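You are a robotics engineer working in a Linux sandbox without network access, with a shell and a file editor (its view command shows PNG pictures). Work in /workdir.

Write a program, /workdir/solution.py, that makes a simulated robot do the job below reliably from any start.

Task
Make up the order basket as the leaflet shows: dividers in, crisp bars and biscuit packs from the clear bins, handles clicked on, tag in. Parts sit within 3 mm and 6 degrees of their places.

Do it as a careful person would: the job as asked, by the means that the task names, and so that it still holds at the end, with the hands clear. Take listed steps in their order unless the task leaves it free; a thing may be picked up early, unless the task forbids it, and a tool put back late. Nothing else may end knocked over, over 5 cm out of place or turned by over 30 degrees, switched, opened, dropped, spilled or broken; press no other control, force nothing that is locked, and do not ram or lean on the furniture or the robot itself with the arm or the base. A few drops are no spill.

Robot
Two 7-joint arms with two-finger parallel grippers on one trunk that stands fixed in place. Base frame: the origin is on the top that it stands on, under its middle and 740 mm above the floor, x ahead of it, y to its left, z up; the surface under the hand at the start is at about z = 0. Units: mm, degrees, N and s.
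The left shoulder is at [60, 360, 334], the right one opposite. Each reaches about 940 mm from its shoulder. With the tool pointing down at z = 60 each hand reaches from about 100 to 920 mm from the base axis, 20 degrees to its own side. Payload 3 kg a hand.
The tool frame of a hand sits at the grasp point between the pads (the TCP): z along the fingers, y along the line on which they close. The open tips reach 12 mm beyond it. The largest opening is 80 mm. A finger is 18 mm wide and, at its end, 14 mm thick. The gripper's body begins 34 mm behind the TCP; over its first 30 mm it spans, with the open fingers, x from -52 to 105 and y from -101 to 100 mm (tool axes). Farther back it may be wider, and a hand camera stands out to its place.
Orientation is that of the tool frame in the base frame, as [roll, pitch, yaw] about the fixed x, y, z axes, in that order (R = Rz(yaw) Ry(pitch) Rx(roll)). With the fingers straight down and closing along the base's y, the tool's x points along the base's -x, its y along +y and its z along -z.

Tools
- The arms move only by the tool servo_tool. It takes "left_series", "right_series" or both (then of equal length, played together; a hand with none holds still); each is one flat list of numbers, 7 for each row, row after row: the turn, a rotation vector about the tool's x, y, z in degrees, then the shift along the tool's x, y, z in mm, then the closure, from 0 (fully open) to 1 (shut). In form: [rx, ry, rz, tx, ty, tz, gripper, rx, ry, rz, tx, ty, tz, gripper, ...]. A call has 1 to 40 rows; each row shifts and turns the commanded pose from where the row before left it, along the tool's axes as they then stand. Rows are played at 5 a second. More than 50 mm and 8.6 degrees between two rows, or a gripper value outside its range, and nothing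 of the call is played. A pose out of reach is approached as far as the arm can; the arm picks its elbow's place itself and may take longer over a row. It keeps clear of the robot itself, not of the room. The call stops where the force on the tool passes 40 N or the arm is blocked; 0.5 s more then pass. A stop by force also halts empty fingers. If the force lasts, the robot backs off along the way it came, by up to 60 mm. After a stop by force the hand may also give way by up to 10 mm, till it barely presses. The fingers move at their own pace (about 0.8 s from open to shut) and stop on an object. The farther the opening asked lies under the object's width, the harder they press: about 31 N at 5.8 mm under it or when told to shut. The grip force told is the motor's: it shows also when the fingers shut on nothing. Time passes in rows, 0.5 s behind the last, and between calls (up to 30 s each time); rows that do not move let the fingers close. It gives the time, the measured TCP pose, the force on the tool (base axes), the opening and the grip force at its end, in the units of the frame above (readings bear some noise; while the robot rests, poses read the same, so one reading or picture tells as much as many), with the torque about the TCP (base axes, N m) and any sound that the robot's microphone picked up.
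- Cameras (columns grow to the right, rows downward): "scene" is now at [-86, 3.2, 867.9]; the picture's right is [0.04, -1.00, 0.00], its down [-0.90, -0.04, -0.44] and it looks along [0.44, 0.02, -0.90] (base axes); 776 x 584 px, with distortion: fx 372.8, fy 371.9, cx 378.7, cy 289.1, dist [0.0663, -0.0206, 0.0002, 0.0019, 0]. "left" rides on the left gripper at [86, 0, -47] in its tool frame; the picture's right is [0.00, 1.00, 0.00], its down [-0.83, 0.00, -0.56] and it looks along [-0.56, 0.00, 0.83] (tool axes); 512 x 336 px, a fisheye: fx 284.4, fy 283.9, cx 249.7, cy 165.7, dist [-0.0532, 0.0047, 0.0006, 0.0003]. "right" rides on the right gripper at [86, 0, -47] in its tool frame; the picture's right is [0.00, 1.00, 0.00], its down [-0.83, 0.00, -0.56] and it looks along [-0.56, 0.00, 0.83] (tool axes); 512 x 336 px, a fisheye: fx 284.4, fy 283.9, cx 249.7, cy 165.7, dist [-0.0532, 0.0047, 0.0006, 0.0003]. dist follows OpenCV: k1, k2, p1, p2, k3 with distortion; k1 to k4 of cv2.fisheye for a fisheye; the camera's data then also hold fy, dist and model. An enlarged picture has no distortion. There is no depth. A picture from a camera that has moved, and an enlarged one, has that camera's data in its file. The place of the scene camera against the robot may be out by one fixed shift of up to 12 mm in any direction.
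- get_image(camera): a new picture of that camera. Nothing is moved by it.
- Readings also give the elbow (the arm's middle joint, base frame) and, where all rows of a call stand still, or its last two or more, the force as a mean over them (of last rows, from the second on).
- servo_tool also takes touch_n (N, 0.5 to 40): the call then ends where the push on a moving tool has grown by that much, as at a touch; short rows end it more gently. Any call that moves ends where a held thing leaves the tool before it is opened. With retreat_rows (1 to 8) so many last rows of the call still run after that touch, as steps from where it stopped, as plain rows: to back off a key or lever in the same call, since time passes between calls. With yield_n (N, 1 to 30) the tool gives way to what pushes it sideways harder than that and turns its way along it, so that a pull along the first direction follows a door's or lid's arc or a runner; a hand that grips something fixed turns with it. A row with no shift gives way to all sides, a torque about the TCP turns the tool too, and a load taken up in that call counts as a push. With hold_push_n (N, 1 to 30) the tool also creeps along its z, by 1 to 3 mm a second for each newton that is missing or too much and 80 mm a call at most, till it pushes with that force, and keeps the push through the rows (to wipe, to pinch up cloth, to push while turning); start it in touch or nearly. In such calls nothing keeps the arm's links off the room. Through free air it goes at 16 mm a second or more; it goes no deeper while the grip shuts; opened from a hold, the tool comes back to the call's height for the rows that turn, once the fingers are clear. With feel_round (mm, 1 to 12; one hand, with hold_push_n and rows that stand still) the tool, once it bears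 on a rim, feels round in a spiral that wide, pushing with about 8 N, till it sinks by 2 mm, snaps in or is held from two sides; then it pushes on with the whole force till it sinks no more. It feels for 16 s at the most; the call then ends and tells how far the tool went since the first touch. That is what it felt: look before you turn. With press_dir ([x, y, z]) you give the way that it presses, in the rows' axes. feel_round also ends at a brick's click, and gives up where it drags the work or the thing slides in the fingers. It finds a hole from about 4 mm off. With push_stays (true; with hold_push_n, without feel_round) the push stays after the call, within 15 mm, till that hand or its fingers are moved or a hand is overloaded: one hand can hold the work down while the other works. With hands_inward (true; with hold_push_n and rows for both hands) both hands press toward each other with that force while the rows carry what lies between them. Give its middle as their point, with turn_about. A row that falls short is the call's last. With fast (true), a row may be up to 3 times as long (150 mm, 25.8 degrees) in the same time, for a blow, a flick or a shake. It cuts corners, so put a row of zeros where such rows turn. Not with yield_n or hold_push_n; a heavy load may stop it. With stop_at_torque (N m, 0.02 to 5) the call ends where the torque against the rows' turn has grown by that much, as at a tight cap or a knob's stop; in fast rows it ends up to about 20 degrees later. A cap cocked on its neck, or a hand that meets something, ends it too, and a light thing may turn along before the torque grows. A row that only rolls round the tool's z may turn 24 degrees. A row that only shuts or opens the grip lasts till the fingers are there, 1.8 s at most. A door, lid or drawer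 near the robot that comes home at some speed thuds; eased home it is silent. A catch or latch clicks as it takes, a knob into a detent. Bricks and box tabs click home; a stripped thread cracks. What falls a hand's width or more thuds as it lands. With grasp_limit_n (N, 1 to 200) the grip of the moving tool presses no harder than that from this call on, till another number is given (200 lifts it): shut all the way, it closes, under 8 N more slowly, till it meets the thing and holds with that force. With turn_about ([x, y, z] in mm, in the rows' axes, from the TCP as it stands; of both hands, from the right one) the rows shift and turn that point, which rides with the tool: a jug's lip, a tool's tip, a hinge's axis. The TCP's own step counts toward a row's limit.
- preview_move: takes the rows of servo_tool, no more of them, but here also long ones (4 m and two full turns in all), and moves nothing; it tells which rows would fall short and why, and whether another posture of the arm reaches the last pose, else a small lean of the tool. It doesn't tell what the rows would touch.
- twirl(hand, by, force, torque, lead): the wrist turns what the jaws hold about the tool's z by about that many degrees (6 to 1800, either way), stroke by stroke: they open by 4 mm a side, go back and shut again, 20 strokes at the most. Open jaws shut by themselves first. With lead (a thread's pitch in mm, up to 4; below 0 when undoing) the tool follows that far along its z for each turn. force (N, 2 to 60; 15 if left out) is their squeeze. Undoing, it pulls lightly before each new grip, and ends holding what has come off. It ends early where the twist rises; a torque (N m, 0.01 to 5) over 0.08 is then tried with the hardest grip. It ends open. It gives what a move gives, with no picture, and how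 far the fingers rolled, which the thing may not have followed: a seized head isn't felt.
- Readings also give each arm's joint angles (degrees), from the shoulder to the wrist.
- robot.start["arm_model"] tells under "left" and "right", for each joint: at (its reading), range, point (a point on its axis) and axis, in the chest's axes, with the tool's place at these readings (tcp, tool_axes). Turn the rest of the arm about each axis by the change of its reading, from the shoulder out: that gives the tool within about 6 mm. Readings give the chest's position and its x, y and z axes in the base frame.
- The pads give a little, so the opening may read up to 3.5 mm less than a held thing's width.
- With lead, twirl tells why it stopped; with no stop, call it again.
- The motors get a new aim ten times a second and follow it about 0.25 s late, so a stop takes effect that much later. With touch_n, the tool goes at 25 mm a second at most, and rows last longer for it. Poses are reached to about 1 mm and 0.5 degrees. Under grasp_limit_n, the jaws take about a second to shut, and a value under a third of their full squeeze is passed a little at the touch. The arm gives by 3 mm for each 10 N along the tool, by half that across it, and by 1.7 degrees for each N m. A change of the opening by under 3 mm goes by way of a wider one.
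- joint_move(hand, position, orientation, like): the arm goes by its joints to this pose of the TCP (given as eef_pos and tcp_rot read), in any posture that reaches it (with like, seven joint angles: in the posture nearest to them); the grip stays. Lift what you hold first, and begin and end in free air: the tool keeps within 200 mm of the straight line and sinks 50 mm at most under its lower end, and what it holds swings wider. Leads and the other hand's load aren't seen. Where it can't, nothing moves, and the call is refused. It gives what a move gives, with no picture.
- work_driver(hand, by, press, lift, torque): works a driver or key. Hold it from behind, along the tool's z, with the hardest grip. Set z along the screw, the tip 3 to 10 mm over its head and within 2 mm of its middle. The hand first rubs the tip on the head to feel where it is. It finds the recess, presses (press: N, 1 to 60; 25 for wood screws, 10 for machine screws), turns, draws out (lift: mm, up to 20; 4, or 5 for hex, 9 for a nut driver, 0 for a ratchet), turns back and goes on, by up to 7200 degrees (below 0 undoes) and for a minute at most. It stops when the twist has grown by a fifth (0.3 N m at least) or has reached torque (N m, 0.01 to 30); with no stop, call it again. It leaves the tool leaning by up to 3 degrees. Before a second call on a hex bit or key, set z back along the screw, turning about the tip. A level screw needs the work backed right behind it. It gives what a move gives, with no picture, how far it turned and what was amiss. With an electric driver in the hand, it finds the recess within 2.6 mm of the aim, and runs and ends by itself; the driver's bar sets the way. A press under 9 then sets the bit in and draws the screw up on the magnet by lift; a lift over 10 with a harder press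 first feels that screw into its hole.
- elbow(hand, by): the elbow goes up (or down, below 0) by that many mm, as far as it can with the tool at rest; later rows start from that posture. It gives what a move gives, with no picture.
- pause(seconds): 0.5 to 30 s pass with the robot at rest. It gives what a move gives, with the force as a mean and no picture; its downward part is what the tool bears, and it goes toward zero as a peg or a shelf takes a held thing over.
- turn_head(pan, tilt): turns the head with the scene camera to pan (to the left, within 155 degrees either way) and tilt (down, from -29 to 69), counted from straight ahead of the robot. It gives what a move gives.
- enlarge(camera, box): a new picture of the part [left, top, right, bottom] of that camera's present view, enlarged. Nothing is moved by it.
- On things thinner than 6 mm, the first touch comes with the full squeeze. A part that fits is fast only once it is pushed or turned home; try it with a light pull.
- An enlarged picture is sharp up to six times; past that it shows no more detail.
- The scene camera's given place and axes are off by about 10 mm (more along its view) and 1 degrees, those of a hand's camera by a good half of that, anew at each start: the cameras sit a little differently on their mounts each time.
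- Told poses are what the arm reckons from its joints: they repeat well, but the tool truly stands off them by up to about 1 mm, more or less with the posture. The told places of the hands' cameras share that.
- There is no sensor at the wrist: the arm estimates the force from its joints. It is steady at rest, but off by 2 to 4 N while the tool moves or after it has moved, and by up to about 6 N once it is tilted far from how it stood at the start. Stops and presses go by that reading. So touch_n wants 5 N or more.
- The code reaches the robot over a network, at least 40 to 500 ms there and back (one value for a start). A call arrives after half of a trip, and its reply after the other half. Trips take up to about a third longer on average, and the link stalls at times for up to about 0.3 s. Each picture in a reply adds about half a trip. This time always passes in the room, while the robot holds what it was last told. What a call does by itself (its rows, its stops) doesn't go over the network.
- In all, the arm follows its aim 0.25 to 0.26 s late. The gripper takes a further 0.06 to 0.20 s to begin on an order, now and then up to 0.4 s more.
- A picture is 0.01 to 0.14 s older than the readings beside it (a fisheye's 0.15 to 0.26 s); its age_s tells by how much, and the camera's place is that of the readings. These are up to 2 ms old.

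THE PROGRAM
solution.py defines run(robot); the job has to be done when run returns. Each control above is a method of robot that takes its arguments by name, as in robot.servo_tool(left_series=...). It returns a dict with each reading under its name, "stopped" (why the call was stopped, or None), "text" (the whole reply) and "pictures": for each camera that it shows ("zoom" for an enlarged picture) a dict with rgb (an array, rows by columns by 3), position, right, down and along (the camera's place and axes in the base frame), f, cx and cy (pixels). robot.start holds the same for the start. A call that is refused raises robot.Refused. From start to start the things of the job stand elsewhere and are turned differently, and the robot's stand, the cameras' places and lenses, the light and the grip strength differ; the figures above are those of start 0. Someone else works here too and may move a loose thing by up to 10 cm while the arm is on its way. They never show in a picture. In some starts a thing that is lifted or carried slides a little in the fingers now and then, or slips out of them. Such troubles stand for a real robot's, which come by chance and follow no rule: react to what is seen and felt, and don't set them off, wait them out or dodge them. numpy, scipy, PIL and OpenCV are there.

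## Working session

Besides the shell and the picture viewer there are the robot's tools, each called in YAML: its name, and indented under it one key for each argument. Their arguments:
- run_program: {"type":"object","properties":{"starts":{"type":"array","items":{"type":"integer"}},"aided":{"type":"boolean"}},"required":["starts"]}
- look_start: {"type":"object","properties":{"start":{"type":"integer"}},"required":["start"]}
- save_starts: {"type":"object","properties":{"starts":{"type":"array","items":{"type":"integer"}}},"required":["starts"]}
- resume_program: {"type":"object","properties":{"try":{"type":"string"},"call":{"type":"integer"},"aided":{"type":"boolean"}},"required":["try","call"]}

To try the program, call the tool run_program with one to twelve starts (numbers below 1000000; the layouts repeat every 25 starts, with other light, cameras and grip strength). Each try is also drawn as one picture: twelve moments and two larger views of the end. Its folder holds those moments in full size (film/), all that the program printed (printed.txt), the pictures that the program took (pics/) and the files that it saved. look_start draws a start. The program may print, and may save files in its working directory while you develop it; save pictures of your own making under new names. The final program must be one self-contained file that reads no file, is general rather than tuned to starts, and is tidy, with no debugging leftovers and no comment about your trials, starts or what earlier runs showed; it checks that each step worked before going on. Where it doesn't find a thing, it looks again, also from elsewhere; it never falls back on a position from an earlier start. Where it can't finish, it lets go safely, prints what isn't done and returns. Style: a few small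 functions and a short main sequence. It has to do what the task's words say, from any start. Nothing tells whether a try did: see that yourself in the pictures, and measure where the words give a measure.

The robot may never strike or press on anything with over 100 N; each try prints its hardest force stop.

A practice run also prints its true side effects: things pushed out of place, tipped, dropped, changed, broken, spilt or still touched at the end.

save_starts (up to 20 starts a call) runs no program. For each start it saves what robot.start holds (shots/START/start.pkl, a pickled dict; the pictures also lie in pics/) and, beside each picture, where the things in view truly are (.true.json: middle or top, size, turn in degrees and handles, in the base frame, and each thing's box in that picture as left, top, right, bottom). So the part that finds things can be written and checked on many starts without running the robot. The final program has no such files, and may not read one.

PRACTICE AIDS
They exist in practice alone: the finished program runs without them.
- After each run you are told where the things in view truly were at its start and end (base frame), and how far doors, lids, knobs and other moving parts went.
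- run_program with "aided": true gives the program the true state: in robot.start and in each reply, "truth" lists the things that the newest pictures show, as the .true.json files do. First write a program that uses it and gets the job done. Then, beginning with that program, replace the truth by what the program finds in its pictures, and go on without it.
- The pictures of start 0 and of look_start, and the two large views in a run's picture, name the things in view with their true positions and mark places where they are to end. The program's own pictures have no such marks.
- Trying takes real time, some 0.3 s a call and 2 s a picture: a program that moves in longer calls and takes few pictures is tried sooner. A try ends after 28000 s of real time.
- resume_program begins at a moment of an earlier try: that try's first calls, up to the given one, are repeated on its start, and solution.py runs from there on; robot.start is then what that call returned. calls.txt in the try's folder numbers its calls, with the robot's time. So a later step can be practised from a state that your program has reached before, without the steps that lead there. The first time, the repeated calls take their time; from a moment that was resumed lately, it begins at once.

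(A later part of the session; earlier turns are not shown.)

```bash
cd /workdir && cat src/2_see.py
```

```text
# ------------------------------------------------------------------------------------- seeing

# Colours are (red over green, blue over green, lightness), in logarithms against the gripper's white.
# A paint has a cue, which is about 1 higher on it than around it, and its least and greatest colour.
PAINTS = {name: np.array(rows, np.float32) for name, rows in {
    "white": [(-4, 7, 7), (-0.08, -0.08, -0.4), (0.08, 0.12, 9)],
    "dark": [(0, 0, -7), (-9, -9, -9), (9, 9, 9)],
    "black": [(0, 0, -4), (-0.1, -0.1, -9), (0.1, 0.1, -0.55)],
    "slate": [(-5, 5, -3), (-0.13, -0.02, -1.1), (0.04, 0.15, -0.1)],
    "yellow": [(-2, -4, 0), (-0.02, -1.2, -0.6), (0.16, -0.3, 9)],
    "red": [(3, 1, 0), (0.5, -0.25, -9), (9, 0.1, 9)],
    "orange": [(3, -3, 0), (0.15, -1.2, -9), (0.5, -0.25, 9)],
    "teal": [(-4, 2, -1), (-9, -0.25, -9), (0.02, 0.1, 0.05)],
    "pink": [(4, 5, 0), (0.15, 0.06, -9), (0.6, 0.4, 9)],
    "bluish": [(-9, 10, 1), (-0.14, 0.01, -0.6), (0.03, 0.18, 9)],
    "wood": [(4, -4, -1), (0.07, -0.38, -0.9), (0.26, -0.11, 0.2)],
    "clear": [(-9, 9, 0), (-0.07, -0.09, -0.6), (0.06, 0.09, 9)],
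    "cream": [(0, -9, 3), (-0.08, -0.13, -0.5), (0.15, 0.1, 9)],
}.items()}
CAMERA = frame(86, 0, -47, pitch=-34.2) @ frame(yaw=90)      # in the tool's frame; z along the view
CELL = 4


def level(length, width, z, x=0.0, y=0.0):
    """The corners of a level rectangle."""
    return np.array(list(product((x - length / 2, x + length / 2), (y - width / 2, y + width / 2), (z - 0.1, z))))


def plate(length, bottom, top):
    return np.vstack([level(length, 4, bottom), level(length, 4, top)])


def pillow(length, top_length, width, height, bevel):
    """A sealed wrapper: a body that runs out into flat ends."""
    return np.vstack([level(length, width, height / 2), level(top_length, width - 2 * bevel, height),
                      level(top_length, width, height - bevel), level(top_length, width, bevel)])


def bow():
    """The handle: a round tube on two square feet."""
    rings = [(side * (63 + (18 + 5 * np.cos(a)) * np.cos(t)), 5 * np.sin(a), 67 + (18 + 5 * np.cos(a)) * np.sin(t))
             for side, t, a in product((-1, 1), np.linspace(0, np.pi / 2, 7), np.linspace(-np.pi / 2, np.pi / 2, 5))]
    return np.vstack([rings, level(170, 8, 0.1), level(172, 4, 12), level(162, 10, 12)])


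def figure(x, up, length, width, slant):
    """A drawing on the leaflet."""
    return carry(frame(roll=90 - LEAFLET_LEAN) @ frame(x, up, yaw=slant), level(length, width, 0))


# What each kind looks like: convex bodies and their paints.
LABEL = [(level(27.5, 41, 30), "cream"), (level(11, 34, 30, x=4.3), "dark")]
LOOKS = {
    "basket": [(level(372, 176, RIM), "white"), (level(342, 144, RIM), "dark"),
               (level(73.2, 11.2, SOCKET_TOP, y=81), "white"), (level(66.6, 4.6, 76, y=81), "dark")]
    + [(level(8.6, 8.6, 75.5, *at), "dark") for at in SOCKETS],
    "leaflet": [(figure(0, 148.5, 420, 297, 0), "white"), (figure(152, 62, 91, 43, 0), "dark"),
                (figure(48, 68, 78, 39, -16), "dark"), (figure(50, 195, 57, 40, -13), "orange")]
    + [(figure(x, up, 78, 38, -15), "dark") for x, up in ((-151, 188), (-50, 188), (150, 188), (-152, 44))],
    "posts": [(np.vstack([level(122, 56, 0.1), level(122, 56, 8)]), "wood")],
    "board": [(np.vstack([level(240, 44, 0.1), level(240, 44, 20)]), "wood")],
    **{name: [(np.vstack([level(length - cut, width - 8 + cut, z) for cut in (0, 8) for z in (0.1, BIN_WALL)]), "clear")]
       for name, (length, width) in BINS.items()},
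    "handle": [(bow(), "red")],
    "bar": [(pillow(125, 84, 29.2, 28, 4.5), "orange"), (level(60, 20.7, 26.8), "teal")],
    "peach": [(pillow(70, 29, 46, 30, 2), "pink")] + LABEL,
    "milk": [(pillow(70, 29, 46, 30, 2), "bluish")] + LABEL,
    "tag": [(plate(66, 0, 52), "yellow")],
    "divider": [(plate(142, 0, 56), "slate"), (plate(40, 56, 76), "slate")],
    "pads": [(np.array(list(product((-9, 9), (side * 41, side * 49), (-4.5, 10.2)))), "black") for side in (-1, 1)],
}


@lru_cache(None)
def edges(kind):
    """Points along the bodies' edges, as (n, 7, 3): place, step to the next, both faces' normals, paint."""
    found = []
    for corners, paint in LOOKS[kind]:
        hull = ConvexHull(corners)
        for face, corner in product(range(len(hull.simplices)), range(3)):
            other = hull.neighbors[face, corner]
            normals = hull.equations[[face, other], :3]
            a, b = corners[np.delete(hull.simplices[face], corner)]
            if face < other and normals[0] @ normals[1] < 0.9999 and norm(b - a) > 0.5:
                count = int(np.clip(norm(b - a) / 4, 2, 40))
                found += [(a + (b - a) * (i + 0.5) / count, (b - a) / count, *normals, *PAINTS[paint])
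                          for i in range(count)]
    x, y, z = np.array(found)[:, 0].T
    covered = {"pads": abs(y) < 44, "handle": (abs(x) < 76) & (z < 20), "divider": (abs(x) < 19.9) & (abs(z - 56) < 0.2),
               "basket": (z < 70) & ((abs(abs(x) - 56) < 14) | (abs(x) < 56) & (y > 0))}
    return np.array(found)[~covered.get(kind, z < -1)]


def contour(kind, eye):
    """The edge points on the outline as seen from the eye: places, steps, outward directions, paints."""
    places, steps, first, second = edges(kind).swapaxes(0, 1)[:4]
    sight = places - eye
    outward = np.cross(sight, steps)
    outward *= (np.sign((outward * (first + second)).sum(1)) / (norm(outward, axis=1) + 1e-9))[:, None]
    on = (first * sight).sum(1) * (second * sight).sum(1) < 0
    return places[on], steps[on], outward[on], edges(kind)[on, 4:]


def likeness(colours, paints):
    """1 for colours within the paints' range, falling to 0 outside it."""
    beyond = np.maximum(paints[..., 1, :] - colours, colours - paints[..., 2, :]) * np.float32([12, 12, 5])
    return np.clip(1 - np.maximum(np.maximum(beyond[..., 0], beyond[..., 1]), beyond[..., 2]), 0, 1)


def hidden(eye, points, blocks):
    """Which points lie behind a block."""
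    blocks = np.array(blocks)
    into, half = blocks[:, :12].reshape(-1, 3, 4), blocks[:, 12:15, None] + blocks[:, 15:, None]
    origin = (into @ [*eye, 1])[..., None]
    sight = into[..., :3] @ (points - eye).T + 1e-9
    a, b = (-half - origin) / sight, (half - origin) / sight
    enters, leaves = np.minimum(a, b).max(1), np.maximum(a, b).min(1)
    return ((enters < leaves) & (enters > 0) & (enters < 1 - 6 / norm(points - eye, axis=1))).any(0)


class View:
    """A hand camera's picture, with the poses of the camera and the tool."""

    def __init__(self, picture, fix, tool, opening):
        self.lens, self.told = picture, tool @ CAMERA
        self.told[:3, :3] = Rotation.from_matrix(np.c_[picture["right"], picture["down"], picture["along"]]).as_matrix()
        self.tool = self.told @ inv(CAMERA)
        self.hand = [block(tool @ frame(z=-60), (21, 105, 26))] + [
            block(tool @ frame(0, side * (opening / 2 + out), z), half, 1.5)
            for side in (-1, 1) for out, z, half in ((8, 0, (10, 7, 12)), (20, -22, (11, 14, 16)))]
        self.correct(fix)
        rgb = cv2.GaussianBlur(picture["rgb"].astype(np.float32), (0, 0), 0.7)
        gripper = rgb[-len(rgb) // 5:].reshape(-1, 3)
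        white = np.median(gripper[gripper.min(1) >= np.percentile(gripper.min(1), 70)], axis=0)
        self.image = np.log(rgb / (white + 1) + 0.2) @ np.float32([[1, 0, 1 / 3], [-1, -1, 1 / 3], [0, 1, 1 / 3]])

    def correct(self, fix):
        """Sets the camera's pose: the told one, moved by the fix."""
        self.pose = self.told @ fix
        self.corner = np.array([-200, self.pose[1, 3] - 640])

    def pixels(self, pose, points):
        """Where the points of a frame at this pose in the camera's frame show in the picture."""
        x, y, z = carry(pose, points).T
        lens, out = self.lens, np.hypot(x, y) + 1e-9
        angle = np.minimum(np.arctan2(out, z), 1.5)
        scale = angle * np.polyval([*lens["dist"][::-1], 1], angle ** 2) / out
        return np.c_[lens["cx"] + lens["f"] * x * scale, lens["cy"] + lens["fy"] * y * scale]

    def colours(self, pixels):
        return cv2.remap(self.image, pixels.astype(np.float32), None, cv2.INTER_LINEAR, borderValue=(np.nan,) * 3)

    def plan(self, z):
        """The picture laid on the level plane at this height, in cells along x and y from the corner."""
        knots = self.corner + (np.indices((68, 80)).reshape(2, -1).T * 4 + 1.5) * CELL
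        pixels = self.pixels(inv(self.pose) @ frame(z=z), np.pad(knots, ((0, 0), (0, 1))))
        return self.colours(cv2.resize(pixels.reshape(68, 80, 2), None, fx=4, fy=4))


@dataclass
class Sighting:
    pose: np.ndarray
    shown: float        # the share of the outline that is in view
    support: float      # the share of that on which the picture has a fitting edge
    firmness: float     # the same for its sides or for its ends, whichever is less
    matches: tuple
    label: float = 1.0  # for a pack, how well its label fits


def match(view, kind, pose, reach, blocks):
    """Looks for the picture's edges within reach (mm) of the outline of a thing at this pose."""
    seen = inv(view.pose) @ pose
    places, steps, outward, paints = contour(kind, inv(seen)[:3, 3])
    at = view.pixels(seen, places)
    along, out = view.pixels(seen, places + steps) - at, view.pixels(seen, places + outward) - at
    weights = np.minimum(norm(along, axis=1) / 3, 1)
    along /= norm(along, axis=1, keepdims=True) + 1e-9
    normals = along[:, ::-1] * [1, -1]
    normals *= np.sign((normals * out).sum(1, keepdims=True))
    reaches = np.clip(reach * norm(out, axis=1, keepdims=True), 1.3, 30)
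    span = int(reaches.max() + 1)
    lines = at[:, None] + np.arange(-span - 2, span + 3)[:, None] * normals[:, None]
    colours = sum(view.colours(lines + shift * along[:, None]) for shift in (-1, 0, 1)) / 3
    contrast = ((colours[:, :-2] - colours[:, 2:]) * paints[:, :1]).sum(2)
    before, here, after = contrast[:, :-2], contrast[:, 1:-1], contrast[:, 2:]
    peaks = (here >= before) & (here > after) & (here > 0.12)
    offsets = np.arange(-span, span + 1) + (after - before) / np.where(peaks, 4 * here - 2 * (before + after), np.inf)
    strength = np.tanh(here * 2) * likeness(colours[:, :-4], paints[:, None])
    merit = np.where(peaks & (np.abs(offsets) < reaches), strength * np.exp(-0.5 * (offsets / reaches) ** 2), 0)
    shown = np.isfinite(here[:, span])
    if kind != "pads":
        shown &= ~hidden(view.pose[:3, 3], carry(pose, places), blocks + view.hand)
    found = np.flatnonzero(shown & (merit.max(1) > 0))
    best = found, merit.argmax(1)[found]
    matches = (places[found], normals[found], at[found] + offsets[best][:, None] * normals[found],
               weights[found] * strength[best])
    fitting, ends = np.minimum(strength[best] * 2, 1), np.abs(steps[:, 0]) < norm(steps, axis=1) / 2
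    support, *parts = [(some[found] @ fitting) / (some[shown].sum() + 1)
                       for some in (weights, weights * ends, weights * ~ends)]
    return Sighting(pose, weights[shown].sum() / weights.sum(), support, min(parts), matches)


def misses(view, seen, matches):
    places, normals, pixels, _ = matches
    return ((view.pixels(seen, places) - pixels) * normals).sum(1)


def adjust(misses_at, weights, change, doubt, scale):
    """The change that best removes the misses, but for those far over the scale; doubt is how large it may be."""
    stiffness = np.diag(1 / np.square(doubt))
    for _ in range(3):
        now = misses_at(change)
        slopes = np.array([misses_at(change + step) - now for step in np.eye(len(change)) / 100]) * 100
        pulls = slopes * weights / (1 + (now / scale) ** 2)
        change = change - np.linalg.solve(pulls @ slopes.T + stiffness, pulls @ now + stiffness @ change)
    return change


def align(view, kind, pose, doubt, blocks, reaches=(7, 4, 2.5, 1.5)):
    """Fits a thing's outline to the picture. doubt is for x, y, z, yaw, pitch and roll in its own frame."""
    change, seen = np.zeros(6), inv(view.pose) @ pose
    for reach in reaches:
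        matches = match(view, kind, pose @ frame(*change), reach, blocks).matches
        change = adjust(lambda c: misses(view, seen @ frame(*c), matches), matches[3], change, doubt,
                        0.4 + reach / 4)
    return match(view, kind, pose @ frame(*change), 1.5, blocks)


@lru_cache(None)
def pattern(kind):
    """Pairs of points just inside and just outside a thing's outline, with their paints."""
    lean = LEAFLET_LEAN if kind == "leaflet" else 0 if KINDS[kind].stands else 90
    places, steps, outward, paints = contour(kind, (frame(roll=-lean) @ [300, -1e6, 400, 1])[:3])
    marks = np.cumsum(norm(steps, axis=1) * ((places[:, 2] > 14) | (kind in BYSTANDERS)))
    pick = np.searchsorted(marks, np.linspace(1, marks[-1] - 1, int(np.clip(marks[-1] / 14, 20, 70))))
    margin = (8 if kind in ("basket", "leaflet") else 4.5) * outward[pick]
    return places[pick] - margin, places[pick] + margin, paints[pick]


def suspects(view, kind):
    """The poses on the table at which the picture is most like a thing of this kind."""
    (inner, outer, paints), z = pattern(kind), KINDS[kind].rests_at
    step = min(np.degrees(1.4 * norm(outer[0] - inner[0]) / 2 / norm(inner[:, :2], axis=1).max()), 12)
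    yaws = np.arange(*{"leaflet": (-120, -60), "milk": (-180, 180), "pack bin": (-90, 0)}.get(kind, (-180, 0)), step)
    border, maps = 72, {}

    def shifted(point, paint):
        key = round((point[2] + z) / 6) * 6, paint.tobytes()
        if key not in maps:
            plan = view.plan(key[0])
            layers = np.float32([plan @ paint[0], likeness(plan, paint)])
            maps[key] = np.pad(layers, ((0, 0), (border, border), (border, border)), constant_values=np.nan)
        row, column = np.round(point[:2] / CELL).astype(int) + border
        return maps[key][:, row:row - 2 * border, column:column - 2 * border]

    scores = np.zeros((len(yaws), *view.plan(0).shape[:2]), np.float32)
    for score, yaw in zip(scores, yaws):
        for a, b, paint in zip(carry(frame(yaw=yaw), inner), carry(frame(yaw=yaw), outer), paints):
            (cue, like), around = shifted(a, paint), shifted(b, paint)[0]
            score += cv2.patchNaNs(np.clip(cue - around, -1, 1) * like, 0)
    best = scores.max(0) / len(paints)
    tops = np.argwhere((best == maximum_filter(best, 7)) & (best > 0.2))
    tops = sorted(tops, key=lambda top: -best[tuple(top)])[:KINDS[kind].count + 3]
    return [frame(*view.corner + top * CELL, z, yaws[scores[:, top[0], top[1]].argmax()]) for top in tops]


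RESTING = (10, 10, 1.5, 5, 0.3, 0.3)
STANDING = (10, 10, 1, 5, 0.15, 0.15)
ROUGHLY = (10, 10, 10, 5, 1, 1)
GRIPPED = (4, 0.6, 2, 1, 2, 0.6)


def label_fit(view, pose):
    """A pack's label is less blue than its wrapper, and dark where the lettering is: how well this holds."""
    x, y = np.mgrid[-27:28:1.5, -17:18:2].reshape(2, -1)
    top = np.c_[x, y, np.interp(np.abs(x), (14.5, 35), (30, 15))]
    _, blue, light = view.colours(view.pixels(inv(view.pose) @ pose, top)[None])[0].T
    shown, label, lettering = np.isfinite(light), np.abs(x) < 13.75, np.abs(x - 4.3) < 5.5
    if shown.mean() < 0.8:
        return 0.0
    return -(np.corrcoef(blue[shown], label[shown])[0, 1]
             + np.corrcoef(light[shown & label], lettering[shown & label])[0, 1]) / 2


def sight(view, thing, blocks, doubt=RESTING, **options):
    """Aligns a thing with the picture; a pack's label may lie either way round."""
    sightings = []
    for flip in (0, 180) if thing.kind in PACKS else (0,):
        seen = align(view, thing.kind, thing.pose @ frame(yaw=flip), doubt, blocks + thing.cover(), **options)
        seen.label = label_fit(view, seen.pose) if thing.kind in PACKS else 1
        seen.pose = seen.pose @ frame(yaw=flip)
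        sightings.append(seen)
    return max(sightings, key=lambda seen: seen.support + seen.label)


def sight_near(view, thing, blocks, doubt, moves):
    """The best sighting of a thing that may have made one of these moves, or None."""
    sightings = [sight(view, Thing(thing.kind, thing.pose @ move), blocks, doubt) for move in [frame(), *moves]]
    best = max(sightings, key=lambda seen: seen.support + seen.firmness + 2 * seen.label)
    return best if best.support > 0.4 and best.firmness > 0.3 and best.label > 0.45 and best.shown > 0.7 else None


def upright(pose, z):
    return frame(*pose[:2, 3], z, heading(pose))


def weigh(views, thing, blocks):
    """The thing as the views have it, with their votes for or against it."""
    votes, best = 0.0, (0, thing.pose)
    for view in views:
        if match(view, thing.kind, thing.pose, 1, blocks + thing.cover()).shown > 0.3:
            seen = sight(view, thing, blocks)
            weight = seen.shown ** 2 * min(1, 450 / gap(view.pose, thing.pose)) ** 2
            support = seen.support if gap(seen.pose, thing.pose) < 15 else 0
            votes += weight * (max(support, 0.35) - 0.55)
            best = max(best, (weight * (support - 0.55), seen.pose), key=lambda entry: entry[0])
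    return Thing(thing.kind, upright(best[1], KINDS[thing.kind].rests_at), votes)


def find(views, kind, blocks, doubt=RESTING):
    """The things of a kind that the views show, the surest first; none of them lies in a block."""
    sightings = [sight(view, Thing(kind, pose @ frame(yaw=flip)), blocks, doubt, reaches=(10, 6, 3.5, 2))
                 for view in views for pose in suspects(view, kind) for flip in (0, 180)[:1 + (kind == "basket")]]
    poses = []
    for seen in sorted(sightings, key=lambda seen: -seen.support * seen.shown ** 0.5):
        known = any(gap(seen.pose, pose) < 10 and norm(turn_between(seen.pose, pose)) < 10 for pose in poses)
        if seen.support > 0.55 and seen.shown > 0.35 and not known:
            poses.append(seen.pose)
    found = []
    for thing in sorted((weigh(views, Thing(kind, pose), blocks) for pose in poses), key=lambda thing: -thing.votes):
        if thing.votes > 0.04 and not thing.overlaps(blocks + [b for other in found for b in other.blocks()]):
            found.append(thing)
    return found


def calibrate(views, basket):
    """How a camera truly sits against its told place, by the basket and the open pads; None if they do not tell."""
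    def misses_at(change):
        fix, placed = frame(*change[:6]), basket @ frame(*change[6:8], 0, change[8])
        return np.concatenate([misses(view, inv(view.told @ fix) @ (view.tool if kind == "pads" else placed), matches)
                               for view, kind, matches in marks])

    change, marks = np.zeros(9), []
    for kind, reaches in (("basket", (20, 14, 9, 6, 4, 2.5, 1.5)), ("pads", (7, 4, 2.5, 1.5))):
        for view in views:
            view.correct(frame(*change[:6]))
            seen = align(view, kind, view.tool if kind == "pads" else basket, ROUGHLY, [], reaches)
            marks += [(view, kind, seen.matches)] * bool(seen.support > 0.62 and seen.shown > 0.5)
        if len(marks) < 3:
            return None
        for scale in (30, 3, 0.7):
            change = adjust(misses_at, np.concatenate([matches[3] for *_, matches in marks]), change,
                            (8, 8, 8, 1, 1, 1, 30, 30, 10), scale)
    return frame(*change[:6]) if np.median(np.abs(misses_at(change))) < 0.6 else None
```

```bash
cd /workdir && cat src/3_arm.py src/4_move.py
```

```text
# --------------------------------------------------------------------------------------- arms

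DOWN = frame(roll=180)
FULL_OPENING = 80.0
WRIST = 207.0               # behind the TCP
MAST = [block(frame(z=55), (0, 0, 55), 58), block(frame(-55, 0, 480, pitch=-7), (0, 0, 420), 40)]
SHOULDER = [block(frame(), (70, 0, 0), 86), block(frame(z=-167), (0, 0, 167), 86)]      # x along its hinge
FIXED = MAST + [floor_at(0)] + [part for y in (360, -360) for part in (
    block(frame(60, y, 167), (0, 0, 167), 68), block(frame(60, y, 334), (0, 0, 0), 90),
    block(frame(15, y, 10), (85, 60, 10), 35))]
TRAVEL_HEIGHT = 200.0


def balls(radius, xs, ys, zs):
    return [(*centre, radius) for centre in product(xs, ys, zs)]


PALM = np.array(balls(10, (-8, 8), np.linspace(-91, 91, 24), (-44,))
                + balls(21, (0,), np.linspace(-81, 81, 10), (-64, -92))
                + balls(32, (0,), (-50, 0, 50), (-92,)) + balls(20, (0,), (-80, 72), (-130,))
                + balls(6, (-46, -36), (-11, 0, 11), (-49, -63, -77))
                + balls(19, (91,), (0,), (-65,)) + balls(10, (45,), (0,), (-84,))
                + balls(10, (62,), (0,), (-77,)) + balls(48, (0,), (0,), (-135, -165)))


@lru_cache(None)
def hand_balls(opening):
    """The hand as balls (x, y, z, radius) in the tool's frame."""
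    section = [(out, z) for z, outs in ((7.5, (4.5, 10)), (1.5, (4.5, 12)), (-4.5, (5, 14)), (-10.5, (9, 16)),
                                        (-17, (13, 19)), (-23, (15, 21)), (-29, (15, 22))) for out in outs]
    fingers = [(x, side * (opening / 2 + out), z, 4.5) for side, x, (out, z) in product((-1, 1), (-5, 5), section)]
    return np.vstack([PALM, fingers])


def load_balls(kind, in_hand):
    """A held part as balls in the tool's frame."""
    found = kind_balls(kind)
    return np.c_[carry(in_hand, found[:, :3]), found[:, 3]]


def hand_clearance(poses, shape, blocks):
    return clearance(carry(np.asarray(poses), shape[:, :3]), shape[:, 3], blocks)


class Linkage:
    """An arm's kinematics, and the search for postures and for ways between them."""

    LINK_RADII = np.array([70, 75, 85, 70, 62, 55, 52, 52, 55, 50])

    def __init__(self, start, side):
        model = start["arm_model"][side]
        self.zero = np.array(model["at"])
        self.low, self.high = np.array(model["range"]).T
        self.points = np.array(model["point"]) + start["chest position"]
        self.axes = np.array(model["axis"]) / norm(model["axis"], axis=1)[:, None]
        self.twists = np.zeros((7, 1, 4, 4))
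        self.twists[:, 0, :3, :3] = np.cross(np.eye(3), self.axes[:, None])
        self.twists[:, 0, :3, 3] = np.cross(self.points, self.axes)
        self.tool = told_pose(start, side)
        other_y = -self.points[0, 1]
        self.others = MAST + [block(frame(60, other_y, 334), (70, 0, 0), 98),
                              block(frame(60, other_y, 350), (0, 0, 350), 104)]
        self.easy = np.array([0, 0, 0, 120, 0, 50, -20.0])
        spread = np.random.default_rng(0).uniform(-1, 1, (30, 7))
        self.seeds = self.easy + spread * [110, 40, 110, 45, 160, 60, 150]

    def chain(self, q):
        """For postures (n, 7): a point on each joint's axis, the axes and the tool's pose."""
        angles = np.radians(q - self.zero).T[..., None, None]
        moved = np.eye(4) + np.sin(angles) * self.twists + (1 - np.cos(angles)) * (self.twists @ self.twists)
        for joint in range(1, 7):
            moved[joint] = moved[joint - 1] @ moved[joint]
        points = np.einsum("jnab,jb->nja", moved[..., :3, :3], self.points) + moved[..., :3, 3].swapaxes(0, 1)
        return points, np.einsum("jnab,jb->nja", moved[..., :3, :3], self.axes), moved[6] @ self.tool

    def links(self, q):
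        """Balls along the arm from the shoulder to the wrist, the shoulder's pose and the tool's."""
        points, axes, tool = self.chain(q)
        shoulder, elbow, wrist = points[:, 1], points[:, 3], points[:, 4]
        flange = tool[:, :3, 3] - WRIST * tool[:, :3, 2]
        along = [shoulder + t * (points[:, 2] - shoulder) for t in (0.45, 0.8)]
        along += [elbow + t * (wrist - elbow) for t in (0, 0.28, 0.55, 0.85)]
        along += [wrist - 75 * axes[:, 5], wrist + 65 * axes[:, 5], flange, flange - 45 * tool[:, :3, 2]]
        swung = [frame(*self.points[0], np.degrees(np.arctan2(y, x))) for x, y, _ in axes[:, 1]]
        return np.stack(along, 1), np.array(swung), tool

    def room_left(self, q, shape, blocks):
        """How far the arm with this hand keeps from the blocks, and from where it would be too near the robot."""
        centres, swung, tool = self.links(q)
        far_end = np.concatenate([centres[:, 5:], carry(tool, PALM[:, :3])], 1)
        radii = np.r_[self.LINK_RADII[5:], PALM[:, 3]]
        return np.minimum.reduce([
            clearance(centres, self.LINK_RADII, blocks + self.others + [floor_at(0)]),
            hand_clearance(tool, shape, blocks + FIXED), clearance(far_end, radii, self.others),
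            clearance(carry(inv(swung), far_end), radii, SHOULDER)])

    def solve(self, q, pose, steps, ease):
        """Postures near q that reach the pose, eased away from the joints' limits, and their miss."""
        for step in range(steps):
            points, axes, tool = self.chain(q)
            miss = np.c_[(pose[:3, 3] - tool[:, :3, 3]) / 250,
                         Rotation.from_matrix(pose[:3, :3] @ tool[:, :3, :3].swapaxes(1, 2)).as_rotvec()]
            jac = np.concatenate([np.cross(axes, tool[:, None, :3, 3] - points) / 250, axes], 2)
            weight = np.clip(np.minimum(q - self.low, self.high - q) / 10, 0.1, 1)[:, :, None]
            back = weight * jac @ inv(jac.swapaxes(1, 2) @ (weight * jac) + 3e-4 * np.eye(6))
            wish = (np.exp((self.low - q) / 10) - np.exp((q - self.high) / 10)
                    + (self.easy - q) * [6, 0, 6, 0, 6, 0, 1] / 1e4) * ease * (step < steps - 4)
            miss_left = miss - np.einsum("nji,nj->ni", jac, wish)
            change = np.degrees(wish + np.einsum("nji,ni->nj", back, miss_left))
            change /= np.maximum(1, np.abs(change).max(1) / 25)[:, None]
            q = np.clip(q + change, self.low, self.high)
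        return q, norm(miss, axis=1) * 250

    def posture(self, poses, blocks, now, spare=0):
        """The best posture at the end of a row of poses that the arm can follow: (posture, cost, pose) or None.

        The last poses, as many as are spare, may be left out at a cost.
        """
        q, strain, best = np.vstack([now, self.seeds]), 0.0, None
        for index, pose in enumerate(poses):
            if norm(pose[:3, 3] - WRIST * pose[:3, 2] - self.points[0]) > 795:
                break
            before, left_out = q, len(poses) - 1 - index
            q, miss = self.solve(q, pose, 9 if index else 32, 0.15 if index else 0.5)
            margin = np.minimum(q - self.low, self.high - q).min(1)
            strain = np.maximum(strain, np.interp(margin, (1, 2.5, 12), (9, 2.4, 0)) + np.maximum(0, 50 - q[:, 3]) / 15)
            good = (miss < 1.5) & (margin > 1) & (q[:, 5] < 125) & (q[:, 3] > 32)
            good &= (np.abs(q - before).max(1) < 40) | (index == 0)
            q, strain = q[good], strain[good]
            room = self.room_left(q, PALM[-2:], blocks) if len(q) else strain
            q, strain = q[room > 8], np.maximum(strain, (25 - room) / 6)[room > 8]
            if not len(q):
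                break
            cost = strain + np.abs(q - self.easy) @ [0.5, 0, 2, 0, 4, 0, 0.5] / 400 + 1.5 * left_out
            choice = np.argmin(cost + np.abs(q - now).max(1) / 200)
            if left_out <= spare and (not best or cost[choice] < best[1]):
                best = q[choice], cost[choice], pose
        return best

    def route(self, start, goal, shape, blocks):
        """Postures that lead from start to goal in clear straight moves of the joints, high over the table."""
        ends = np.array([start, goal])
        tools = self.chain(ends)[2]
        blocks = blocks + [floor_at(min(150, (carry(tools, shape[:, :3])[..., 2] - shape[:, 3]).min() - 25))]
        at_ends = self.room_left(ends, shape, blocks)

        def clear(*stops):
            line = np.vstack([np.linspace(a, b, 4 + int(np.abs(b - a).max() / 5)) for a, b in zip(stops, stops[1:])])
            away = norm(self.chain(line)[2][:, None, :3, 3] - tools[:, :3, 3], axis=2)
            return np.all(self.room_left(line, shape, blocks) > (at_ends - 4 + away / 8).min(1).clip(None, 20))

        def lifted(q, by):
            return self.solve(q[None], raised(self.chain(q[None])[2][0], by), 15, 0.2)[0][0]

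        ways = [[]] + [[lifted((start + goal) / 2, by)] for by in (80, 160, 260)]
        ways += [[lifted(start, by), lifted(goal, by)] for by in (80, 180)]
        rng = np.random.default_rng(0)
        for spread in np.linspace(5, 40, 200):
            shift = rng.normal(0, spread, 7) - [0, spread / 2, 0, spread, 0, 0, 0]
            ways.append([np.clip(start + t * (goal - start) + shift, self.low + 6, self.high - 6)
                         for t in ((0.2, 0.8), (0, 1))[len(ways) % 2]])
        for way in ways:
            if at_ends[1] > -2 and clear(start, *way, goal):
                return way + [goal]
        raise Trouble("no clear way for the arm")


def told_pose(reading, side):
    roll, pitch, yaw = reading[side + "_tcp_rot"]
    return frame(*reading[side + "_eef_pos"], yaw, pitch, roll)


LOOKOUTS = [np.array([swing, 0, 0, 100, 0, 112, 0.0]) for swing in (60, 15, -35, -90)]
PARKED = LOOKOUTS[-1]
MOST_ROWS = 40


class Arm:
    """One arm: its latest readings, what it holds and its moves."""

    def __init__(self, robot, side):
        self.robot, self.side = robot, side
        self.linkage = Linkage(robot.start, side)
        self.aim = told_pose(robot.start, side)
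        self.asked_opening = FULL_OPENING
        self.held, self.in_hand, self.hold = None, None, None
        self.way_back, self.first_opening, self.failed_puts = None, None, 0
        self.camera_fix, self.clicks = np.eye(4), 0
        self.note(robot.start)

    def note(self, reply):
        """Takes over the readings of a reply, and tells whether the move went to its end."""
        self.pose = told_pose(reply, self.side)
        self.joints = np.array(reply[self.side + "_joint angles"])
        self.opening = reply[self.side + "_opening"]
        self.force = np.array(reply[self.side + "_wrist_force"])
        self.reply = reply
        self.clicks += any(sound in (reply.get("heard") or "") for sound in ("snap", "click"))
        arrived = not reply["stopped"] and gap(self.pose, self.aim) < 5
        if not arrived:
            self.aim = self.pose
        return arrived

    def play(self, rows, **options):
        closure = 1 - self.asked_opening / FULL_OPENING
        series = [float(value) for row in rows for value in (*row, closure)]
        try:
            return self.note(self.robot.servo_tool(**{self.side + "_series": series}, **options))
        except self.robot.Refused as refusal:
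            self.aim = self.pose
            raise Trouble("the move was refused: %s" % refusal)

    def move(self, *poses, speed=150, **options):
        """Goes in straight lines through the poses; False if it was stopped on the way."""
        rows = []
        for pose in poses:
            turn, shift = turn_between(self.aim, pose), pose[:3, 3] - self.aim[:3, 3]
            count = min(int(max(norm(shift), 5 * norm(turn)) / speed * 5) + 1, MOST_ROWS // len(poses))
            for index in range(count):
                axes = self.aim[:3, :3] @ Rotation.from_rotvec(turn * index / count, degrees=True).as_matrix()
                rows.append([*turn / count, *shift @ axes / count])
            self.aim = pose
        return self.play(rows, **options)

    def go(self, *poses, **options):
        if not self.move(*poses, **options):
            raise Trouble("the arm was stopped: %s" % (self.reply["stopped"] or "out of reach"))

    def grip(self, opening, **options):
        self.asked_opening = min(opening, FULL_OPENING)
        self.play([np.zeros(6)], **options)

    def shape(self):
        hand = hand_balls(self.opening)
        return np.vstack([hand, load_balls(self.held.kind, self.in_hand)]) if self.held else hand

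    def blocks(self):
        centres, _, tool = self.linkage.links(self.joints[None])
        hand = block(tool[0] @ frame(25, 0, -80), (80, 100, 95), 25)
        return [hand] + [block(frame(*centre), (0, 0, 0), radius + 25)
                         for centre, radius in zip(centres[0], Linkage.LINK_RADII)]

    def travel(self, posture, blocks, pose=None):
        """Goes by the joints to a posture."""
        stops = [self.joints] + self.linkage.route(self.joints, posture, self.shape(), blocks)
        steps = np.vstack([np.linspace(a, b, int(np.abs(b - a)[:6].max() / 65) + 2)[1:]
                           for a, b in zip(stops, stops[1:])])
        for step in steps[:-1]:
            self.swing(step)
        self.swing(posture, pose)

    def swing(self, posture, pose=None, halvings=2):
        """One move by the joints; if the robot finds no way for it, it is made in halves."""
        pose = self.linkage.chain(posture[None])[2][0] if pose is None else pose
        angles = Rotation.from_matrix(pose[:3, :3]).as_euler("xyz", degrees=True)
        try:
            reply = self.robot.joint_move(hand=self.side, position=pose[:3, 3].tolist(),
                                          orientation=angles.tolist(), like=posture.tolist())
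        except self.robot.Refused as refusal:
            if not halvings:
                raise Trouble("the move was refused: %s" % refusal)
            self.swing((self.joints + posture) / 2, None, halvings - 1)
            return self.swing(posture, pose, halvings - 1)
        self.aim = pose
        if not self.note(reply):
            raise Trouble("the arm was stopped: %s" % reply["stopped"])

    def park(self, blocks):
        if np.abs(self.joints - PARKED).max() > 15:
            self.travel(PARKED, blocks)

    def look(self):
        picture = self.robot.get_image(camera=self.side)["pictures"][self.side]
        return View(picture, self.camera_fix, self.pose, self.opening)

    def look_at(self, point, turn, distance, blocks):
        """A view of a point from above, or None; turn swings the hand round it, from the shoulder's side."""
        back = np.degrees(np.arctan2(*(self.linkage.points[0] - point)[1::-1]))
        for slant in (-14, -34, 0, -44):
            pose = frame(*point, back + turn) @ DOWN @ frame(pitch=slant) @ frame(z=-distance, yaw=90) @ inv(CAMERA)
            found = self.linkage.posture([pose], blocks, self.joints)
            if found and found[1] < 2 and self.linkage.room_left(found[0][None], self.shape(), blocks) > 20:
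                self.travel(found[0], blocks, pose)
                return self.look()
```

```bash
cd /workdir && cat src/5_plan.py
```

```text
# ----------------------------------------------------------------------------------- planning

@dataclass(eq=False)
class Hold:
    """How a part sits in the fingers."""
    grip: np.ndarray            # the tool in the part's frame, before it is pitched
    pitch: float
    width: float
    cost: float

    def tool(self, skew=0.0, roll=0.0):
        return self.grip @ frame(yaw=skew, roll=roll) @ frame(pitch=self.pitch)


@dataclass(eq=False)
class Way:
    """A way of the hand down and up again."""
    low: np.ndarray
    clear: np.ndarray           # straight above low
    tops: list                  # where it may begin and end, high enough to travel
    opening: float
    cost: float

    def hover(self, arm, blocks):
        """The posture, its cost and the pose at which an arm begins the way, or None."""
        found = (arm.linkage.posture([self.low, (self.low + self.clear) / 2, *np.linspace(self.clear, top, 4)],
                                     blocks, arm.joints, spare=2) for top in self.tops)
        return min(filter(None, found), key=lambda entry: entry[1], default=None)

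    def shunned_cost(self, shunned):
        """shunned are poses of the tool at which something has failed."""
        return 3 * sum(gap(self.low, pose) < 15 and norm(turn_between(self.low, pose)) < 12 for pose in shunned)


@dataclass
class Plan:
    arm: Arm
    grasp: tuple                # the thing, its hold, and the flip, skew and roll of the hand at the pick
    way: Way
    cost: float


def holds(kind):
    grips = [(frame(x, 0, z), KINDS[kind].width, cost) for x, z, cost in KINDS[kind].grips]
    if kind in PACKS:
        grips.append((frame(z=23, yaw=90), 73, 2.5))
    return [Hold(grip @ DOWN, pitch, width, cost + abs(pitch) / 15 + (pitch < 0))
            for grip, width, cost in grips for pitch in (0, 15, 30, 45, -15, -30)]


def attitudes(kind):
    """How a part may be held over its place, as (turn, tilt, lean): a bar may tilt and a pack may lean."""
    return list(product((0, 180), range(-30, 31, 6) if kind == "bar" else (0,),
                        (0, 15, -15, 25, -25) if kind in PACKS else (0,)))


def from_shoulder(pose):
    """The level step from the nearer shoulder to a pose."""
    return pose[:2, 3] - (60, np.copysign(360, pose[1, 3]))


def way_up(low, opening, rise, hanging, blocks, margin=2.0):
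    """The way straight up by the rise, then back along the tool till what hangs below can travel.

    Close to a shoulder, where the arm cannot fold enough, the way may also slant outward or the hand lean inward.
    """
    clear, shape, blocks = raised(low, rise), hand_balls(opening), blocks + FIXED
    if hand_clearance(low, shape, blocks) <= margin:
        return None
    top = clear @ frame(z=max(TRAVEL_HEIGHT + hanging - clear[2, 3], 20) / clear[2, 2])
    wrist = from_shoulder(top @ frame(z=-WRIST))
    tops, outward = [top], frame(*top[:3, 3], np.degrees(np.arctan2(wrist[1], wrist[0])))
    if norm(wrist) < 230:
        tops.append(outward @ frame(min(260 - norm(wrist), 90)) @ inv(outward) @ top)
    elif norm(wrist) < 315:
        tops.append(outward @ frame(z=-30, pitch=-25) @ inv(outward) @ top)
    rooms = [hand_clearance(np.vstack([np.linspace(low, clear, 4), np.linspace(clear, top, 6)[1:]]), shape, blocks).min()
             for top in tops]
    if rooms[0] > margin:
        tops = [top for top, room in zip(tops, rooms) if room > min(rooms[0] - 0.5, 7)]
        return Way(low, clear, tops, opening, max(0, 7 - rooms[0]) / 3)


def way_to_pick(thing, hold, flip, skew, roll, blocks):
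    """The way to set the open fingers round a part; where it is tight, one of them keeps closer to the part."""
    across, best = np.radians(abs(skew)), None
    opening = round(min(FULL_OPENING, hold.width / np.cos(across) + 18 * np.tan(across) + 10 + abs(roll) / 3))
    low = thing.pose @ frame(yaw=flip) @ hold.tool(skew, roll)
    if hand_clearance(low, hand_balls(hold.width), blocks) < 0:
        return None
    for aside in (0, 2.5, -2.5) if hold.width < 70 and not KINDS[thing.kind].stands else (0,):
        way = (not best or best.cost > 0.8) and way_up(low @ frame(y=aside), opening, 35, hold.grip[2, 3], blocks)
        if way:
            way.cost += abs(aside) / 6
            best = way if not best or way.cost < best.cost else best
    return best


def way_to_put(kind, tool, width, place, attitude, blocks):
    """The way to bring a part as deep into its place as there is room for the tool, given in its frame.

    Plates and handles go all the way in. The fingers do not fit beside bars and packs, so these are
    let go just above their places, a bar with its far end dipped into its lane. A bar that falls
    slews back toward its upper end, so it is held a little ahead where there is room.
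    """
    (turn, tilt, lean), opening = attitude, min(FULL_OPENING, width + 8)
    if np.sign(tilt) * tool[0, 3] > 10:
        return None
    middle, slope = KINDS[kind].solids[0][0][2], np.radians(abs(tilt))
    resting = frame(z=BAR_FOOT * np.sin(slope) + middle * np.cos(slope), pitch=tilt, roll=lean) @ frame(z=-middle)
    stages = sorted(product(range(0, 1 if KINDS[kind].stands else 66, 2), (0, 3, 6) if tilt else (0,)), key=sum)
    lows = place @ frame(yaw=turn) @ [frame(np.clip(fall - 2, 0, 16) * tilt / 45 - back * np.sign(tilt), 0, fall)
                                      for fall, back in stages] @ resting @ tool
    for index in np.flatnonzero(hand_clearance(lows, hand_balls(opening), blocks) > 2)[:9]:
        (fall, back), low = stages[index], lows[index]
        foot = place[2, 3] + fall
        way = way_up(low, opening, max(15, SOCKET_TOP + 15 - foot), low[2, 3] - foot, blocks)
        if way:
            way.cost *= KINDS[kind].stands
            way.cost += abs(tilt) / 10 + abs(lean) / 5 + back / 6 + fall / (3 if kind == "bar" else 12)
            return way


def plan_carry(arms, things, place, obstacles, shunned):
    """The best arm, thing, hold and ways to bring one of these like things to the place, or None.

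    obstacles(thing) gives the blocks of everything else; arms maps each arm to the cost of using it.
    """
    kind, blocks = things[0].kind, {thing: obstacles(thing) for thing in things}
    postures, picks, best = {}, {}, None

    def strain(arm, way, thing):
        if (arm, way) not in postures:
            postures[arm, way] = way.hover(arm, blocks[thing])
        return postures[arm, way][1] if postures[arm, way] else np.inf

    options = []
    for hold, attitude in product(holds(kind), attitudes(kind)):
        put = way_to_put(kind, hold.tool(), hold.width, place, attitude, blocks[things[0]])
        skews = (0, 15, -15, 30, -30) if not KINDS[kind].stands and hold.width < 70 else (0,)
        rolls = (0,) if KINDS[kind].stands else (0, 10, -10, 20, -20)
        flips = attitude[:1] if kind == "tag" else (0, 180)
        cost = put and hold.cost + put.cost + put.shunned_cost(shunned)
        options += [(cost + abs(skew) / 8 + abs(roll) / 4, put, (thing, hold, flip, skew, roll))
                    for thing, flip, skew, roll in product(things, flips, skews, rolls) if put]
    for cost, put, grasp in sorted(options, key=lambda option: option[0]):
        thing, hold = grasp[:2]
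        if best and (cost > best.cost - 0.8 or len(postures) > 300):
            break
        if grasp not in picks:
            picks[grasp] = way_to_pick(*grasp, blocks[thing])
        for arm, total in arms.items() if picks[grasp] else ():
            total += cost + picks[grasp].cost + picks[grasp].shunned_cost(shunned)
            for way in (put, picks[grasp]):
                total += strain(arm, way, thing) if total < (best.cost if best else np.inf) else 0
            if total < (best.cost if best else np.inf):
                best = Plan(arm, grasp, picks[grasp], total)
    return best


def best_way(arms, ways, blocks, shunned):
    """Of ways, each with a tag, the cheapest that an arm can follow: (arm, way, tag) or None."""
    best, least = None, np.inf
    ways = [(way.cost + way.shunned_cost(shunned), way, tag) for way, tag in ways if way]
    for (cost, way, tag), (arm, arm_cost) in product(sorted(ways, key=lambda entry: entry[0]), arms.items()):
        found = cost + arm_cost < least - (1.5 if len(ways) > 10 else 0) and way.hover(arm, blocks)
        if found and cost + arm_cost + found[1] < least:
            best, least = (arm, way, tag), cost + arm_cost + found[1]
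    return best


def freer_places(thing, blocks, least_gain):
    """Places close by at which the hand has more room round a bar or pack, as Things, the best first."""
    tools = np.array([frame(yaw=flip) @ hold.tool()
                      for hold, flip in product(holds(thing.kind), (0, 180)) if hold.cost < 2.5])
    hand, blocks, found = hand_balls(KINDS[thing.kind].width + 10), blocks + FIXED, []

    def ease(pose):
        room = hand_clearance(pose @ tools, hand, blocks).clip(-8, 8).mean()
        return room + min(norm(from_shoulder(pose)), 260) / 25 - gap(pose, thing.pose) / 40

    for along, across in list(product((0, 18, -18, 36, -36), (0, 14, -14, 26, -26)))[1:]:
        pose = thing.pose @ frame(along, across)
        room = hand_clearance(raised(np.linspace(thing.pose, pose, 6), 8), kind_balls(thing.kind), blocks)
        if room.min() > min(room[0] - 0.5, 4) and room[-1] > 4:
            found.append((ease(pose) - ease(thing.pose), pose))
    return [Thing(thing.kind, pose) for gain, pose in sorted(found, key=lambda entry: -entry[0]) if gain > least_gain]


def ways_to_draw(thing, place, blocks, leans):
    """Ways to set the shut fingertips on a bar or pack, each with the tool's pose on the part."""
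    top = 2 * KINDS[thing.kind].solids[0][0][2]
    spots = product((0, 17, -17, 34, -34), (0, 4, -4, 8, -8)) if thing.kind == "bar" else product(
        (0, 8, -8), (0, 7, -7, 14, -14))
    for (along, aside), (pitch, roll) in product(spots, leans):
        tip = DOWN @ frame(pitch=pitch, roll=roll) @ frame(9 * np.sign(pitch), -7 * np.sign(roll), -12)
        tools = [frame(along, aside, top, yaw) for yaw in range(0, 360, 20)] @ tip
        for tool, room in zip(tools, hand_clearance(place @ tools, hand_balls(0), blocks)):
            way = room > 1 and way_up(thing.pose @ tool, 0, 25, top, blocks, margin=1)
            if way:
                way.cost += np.hypot(pitch, roll) / 15 + abs(along) / 60 + abs(aside) / 8 + max(0, 7 - room) / 5
                way.cost -= gap(way.low, place @ tool) / 3
                yield way, tool
```

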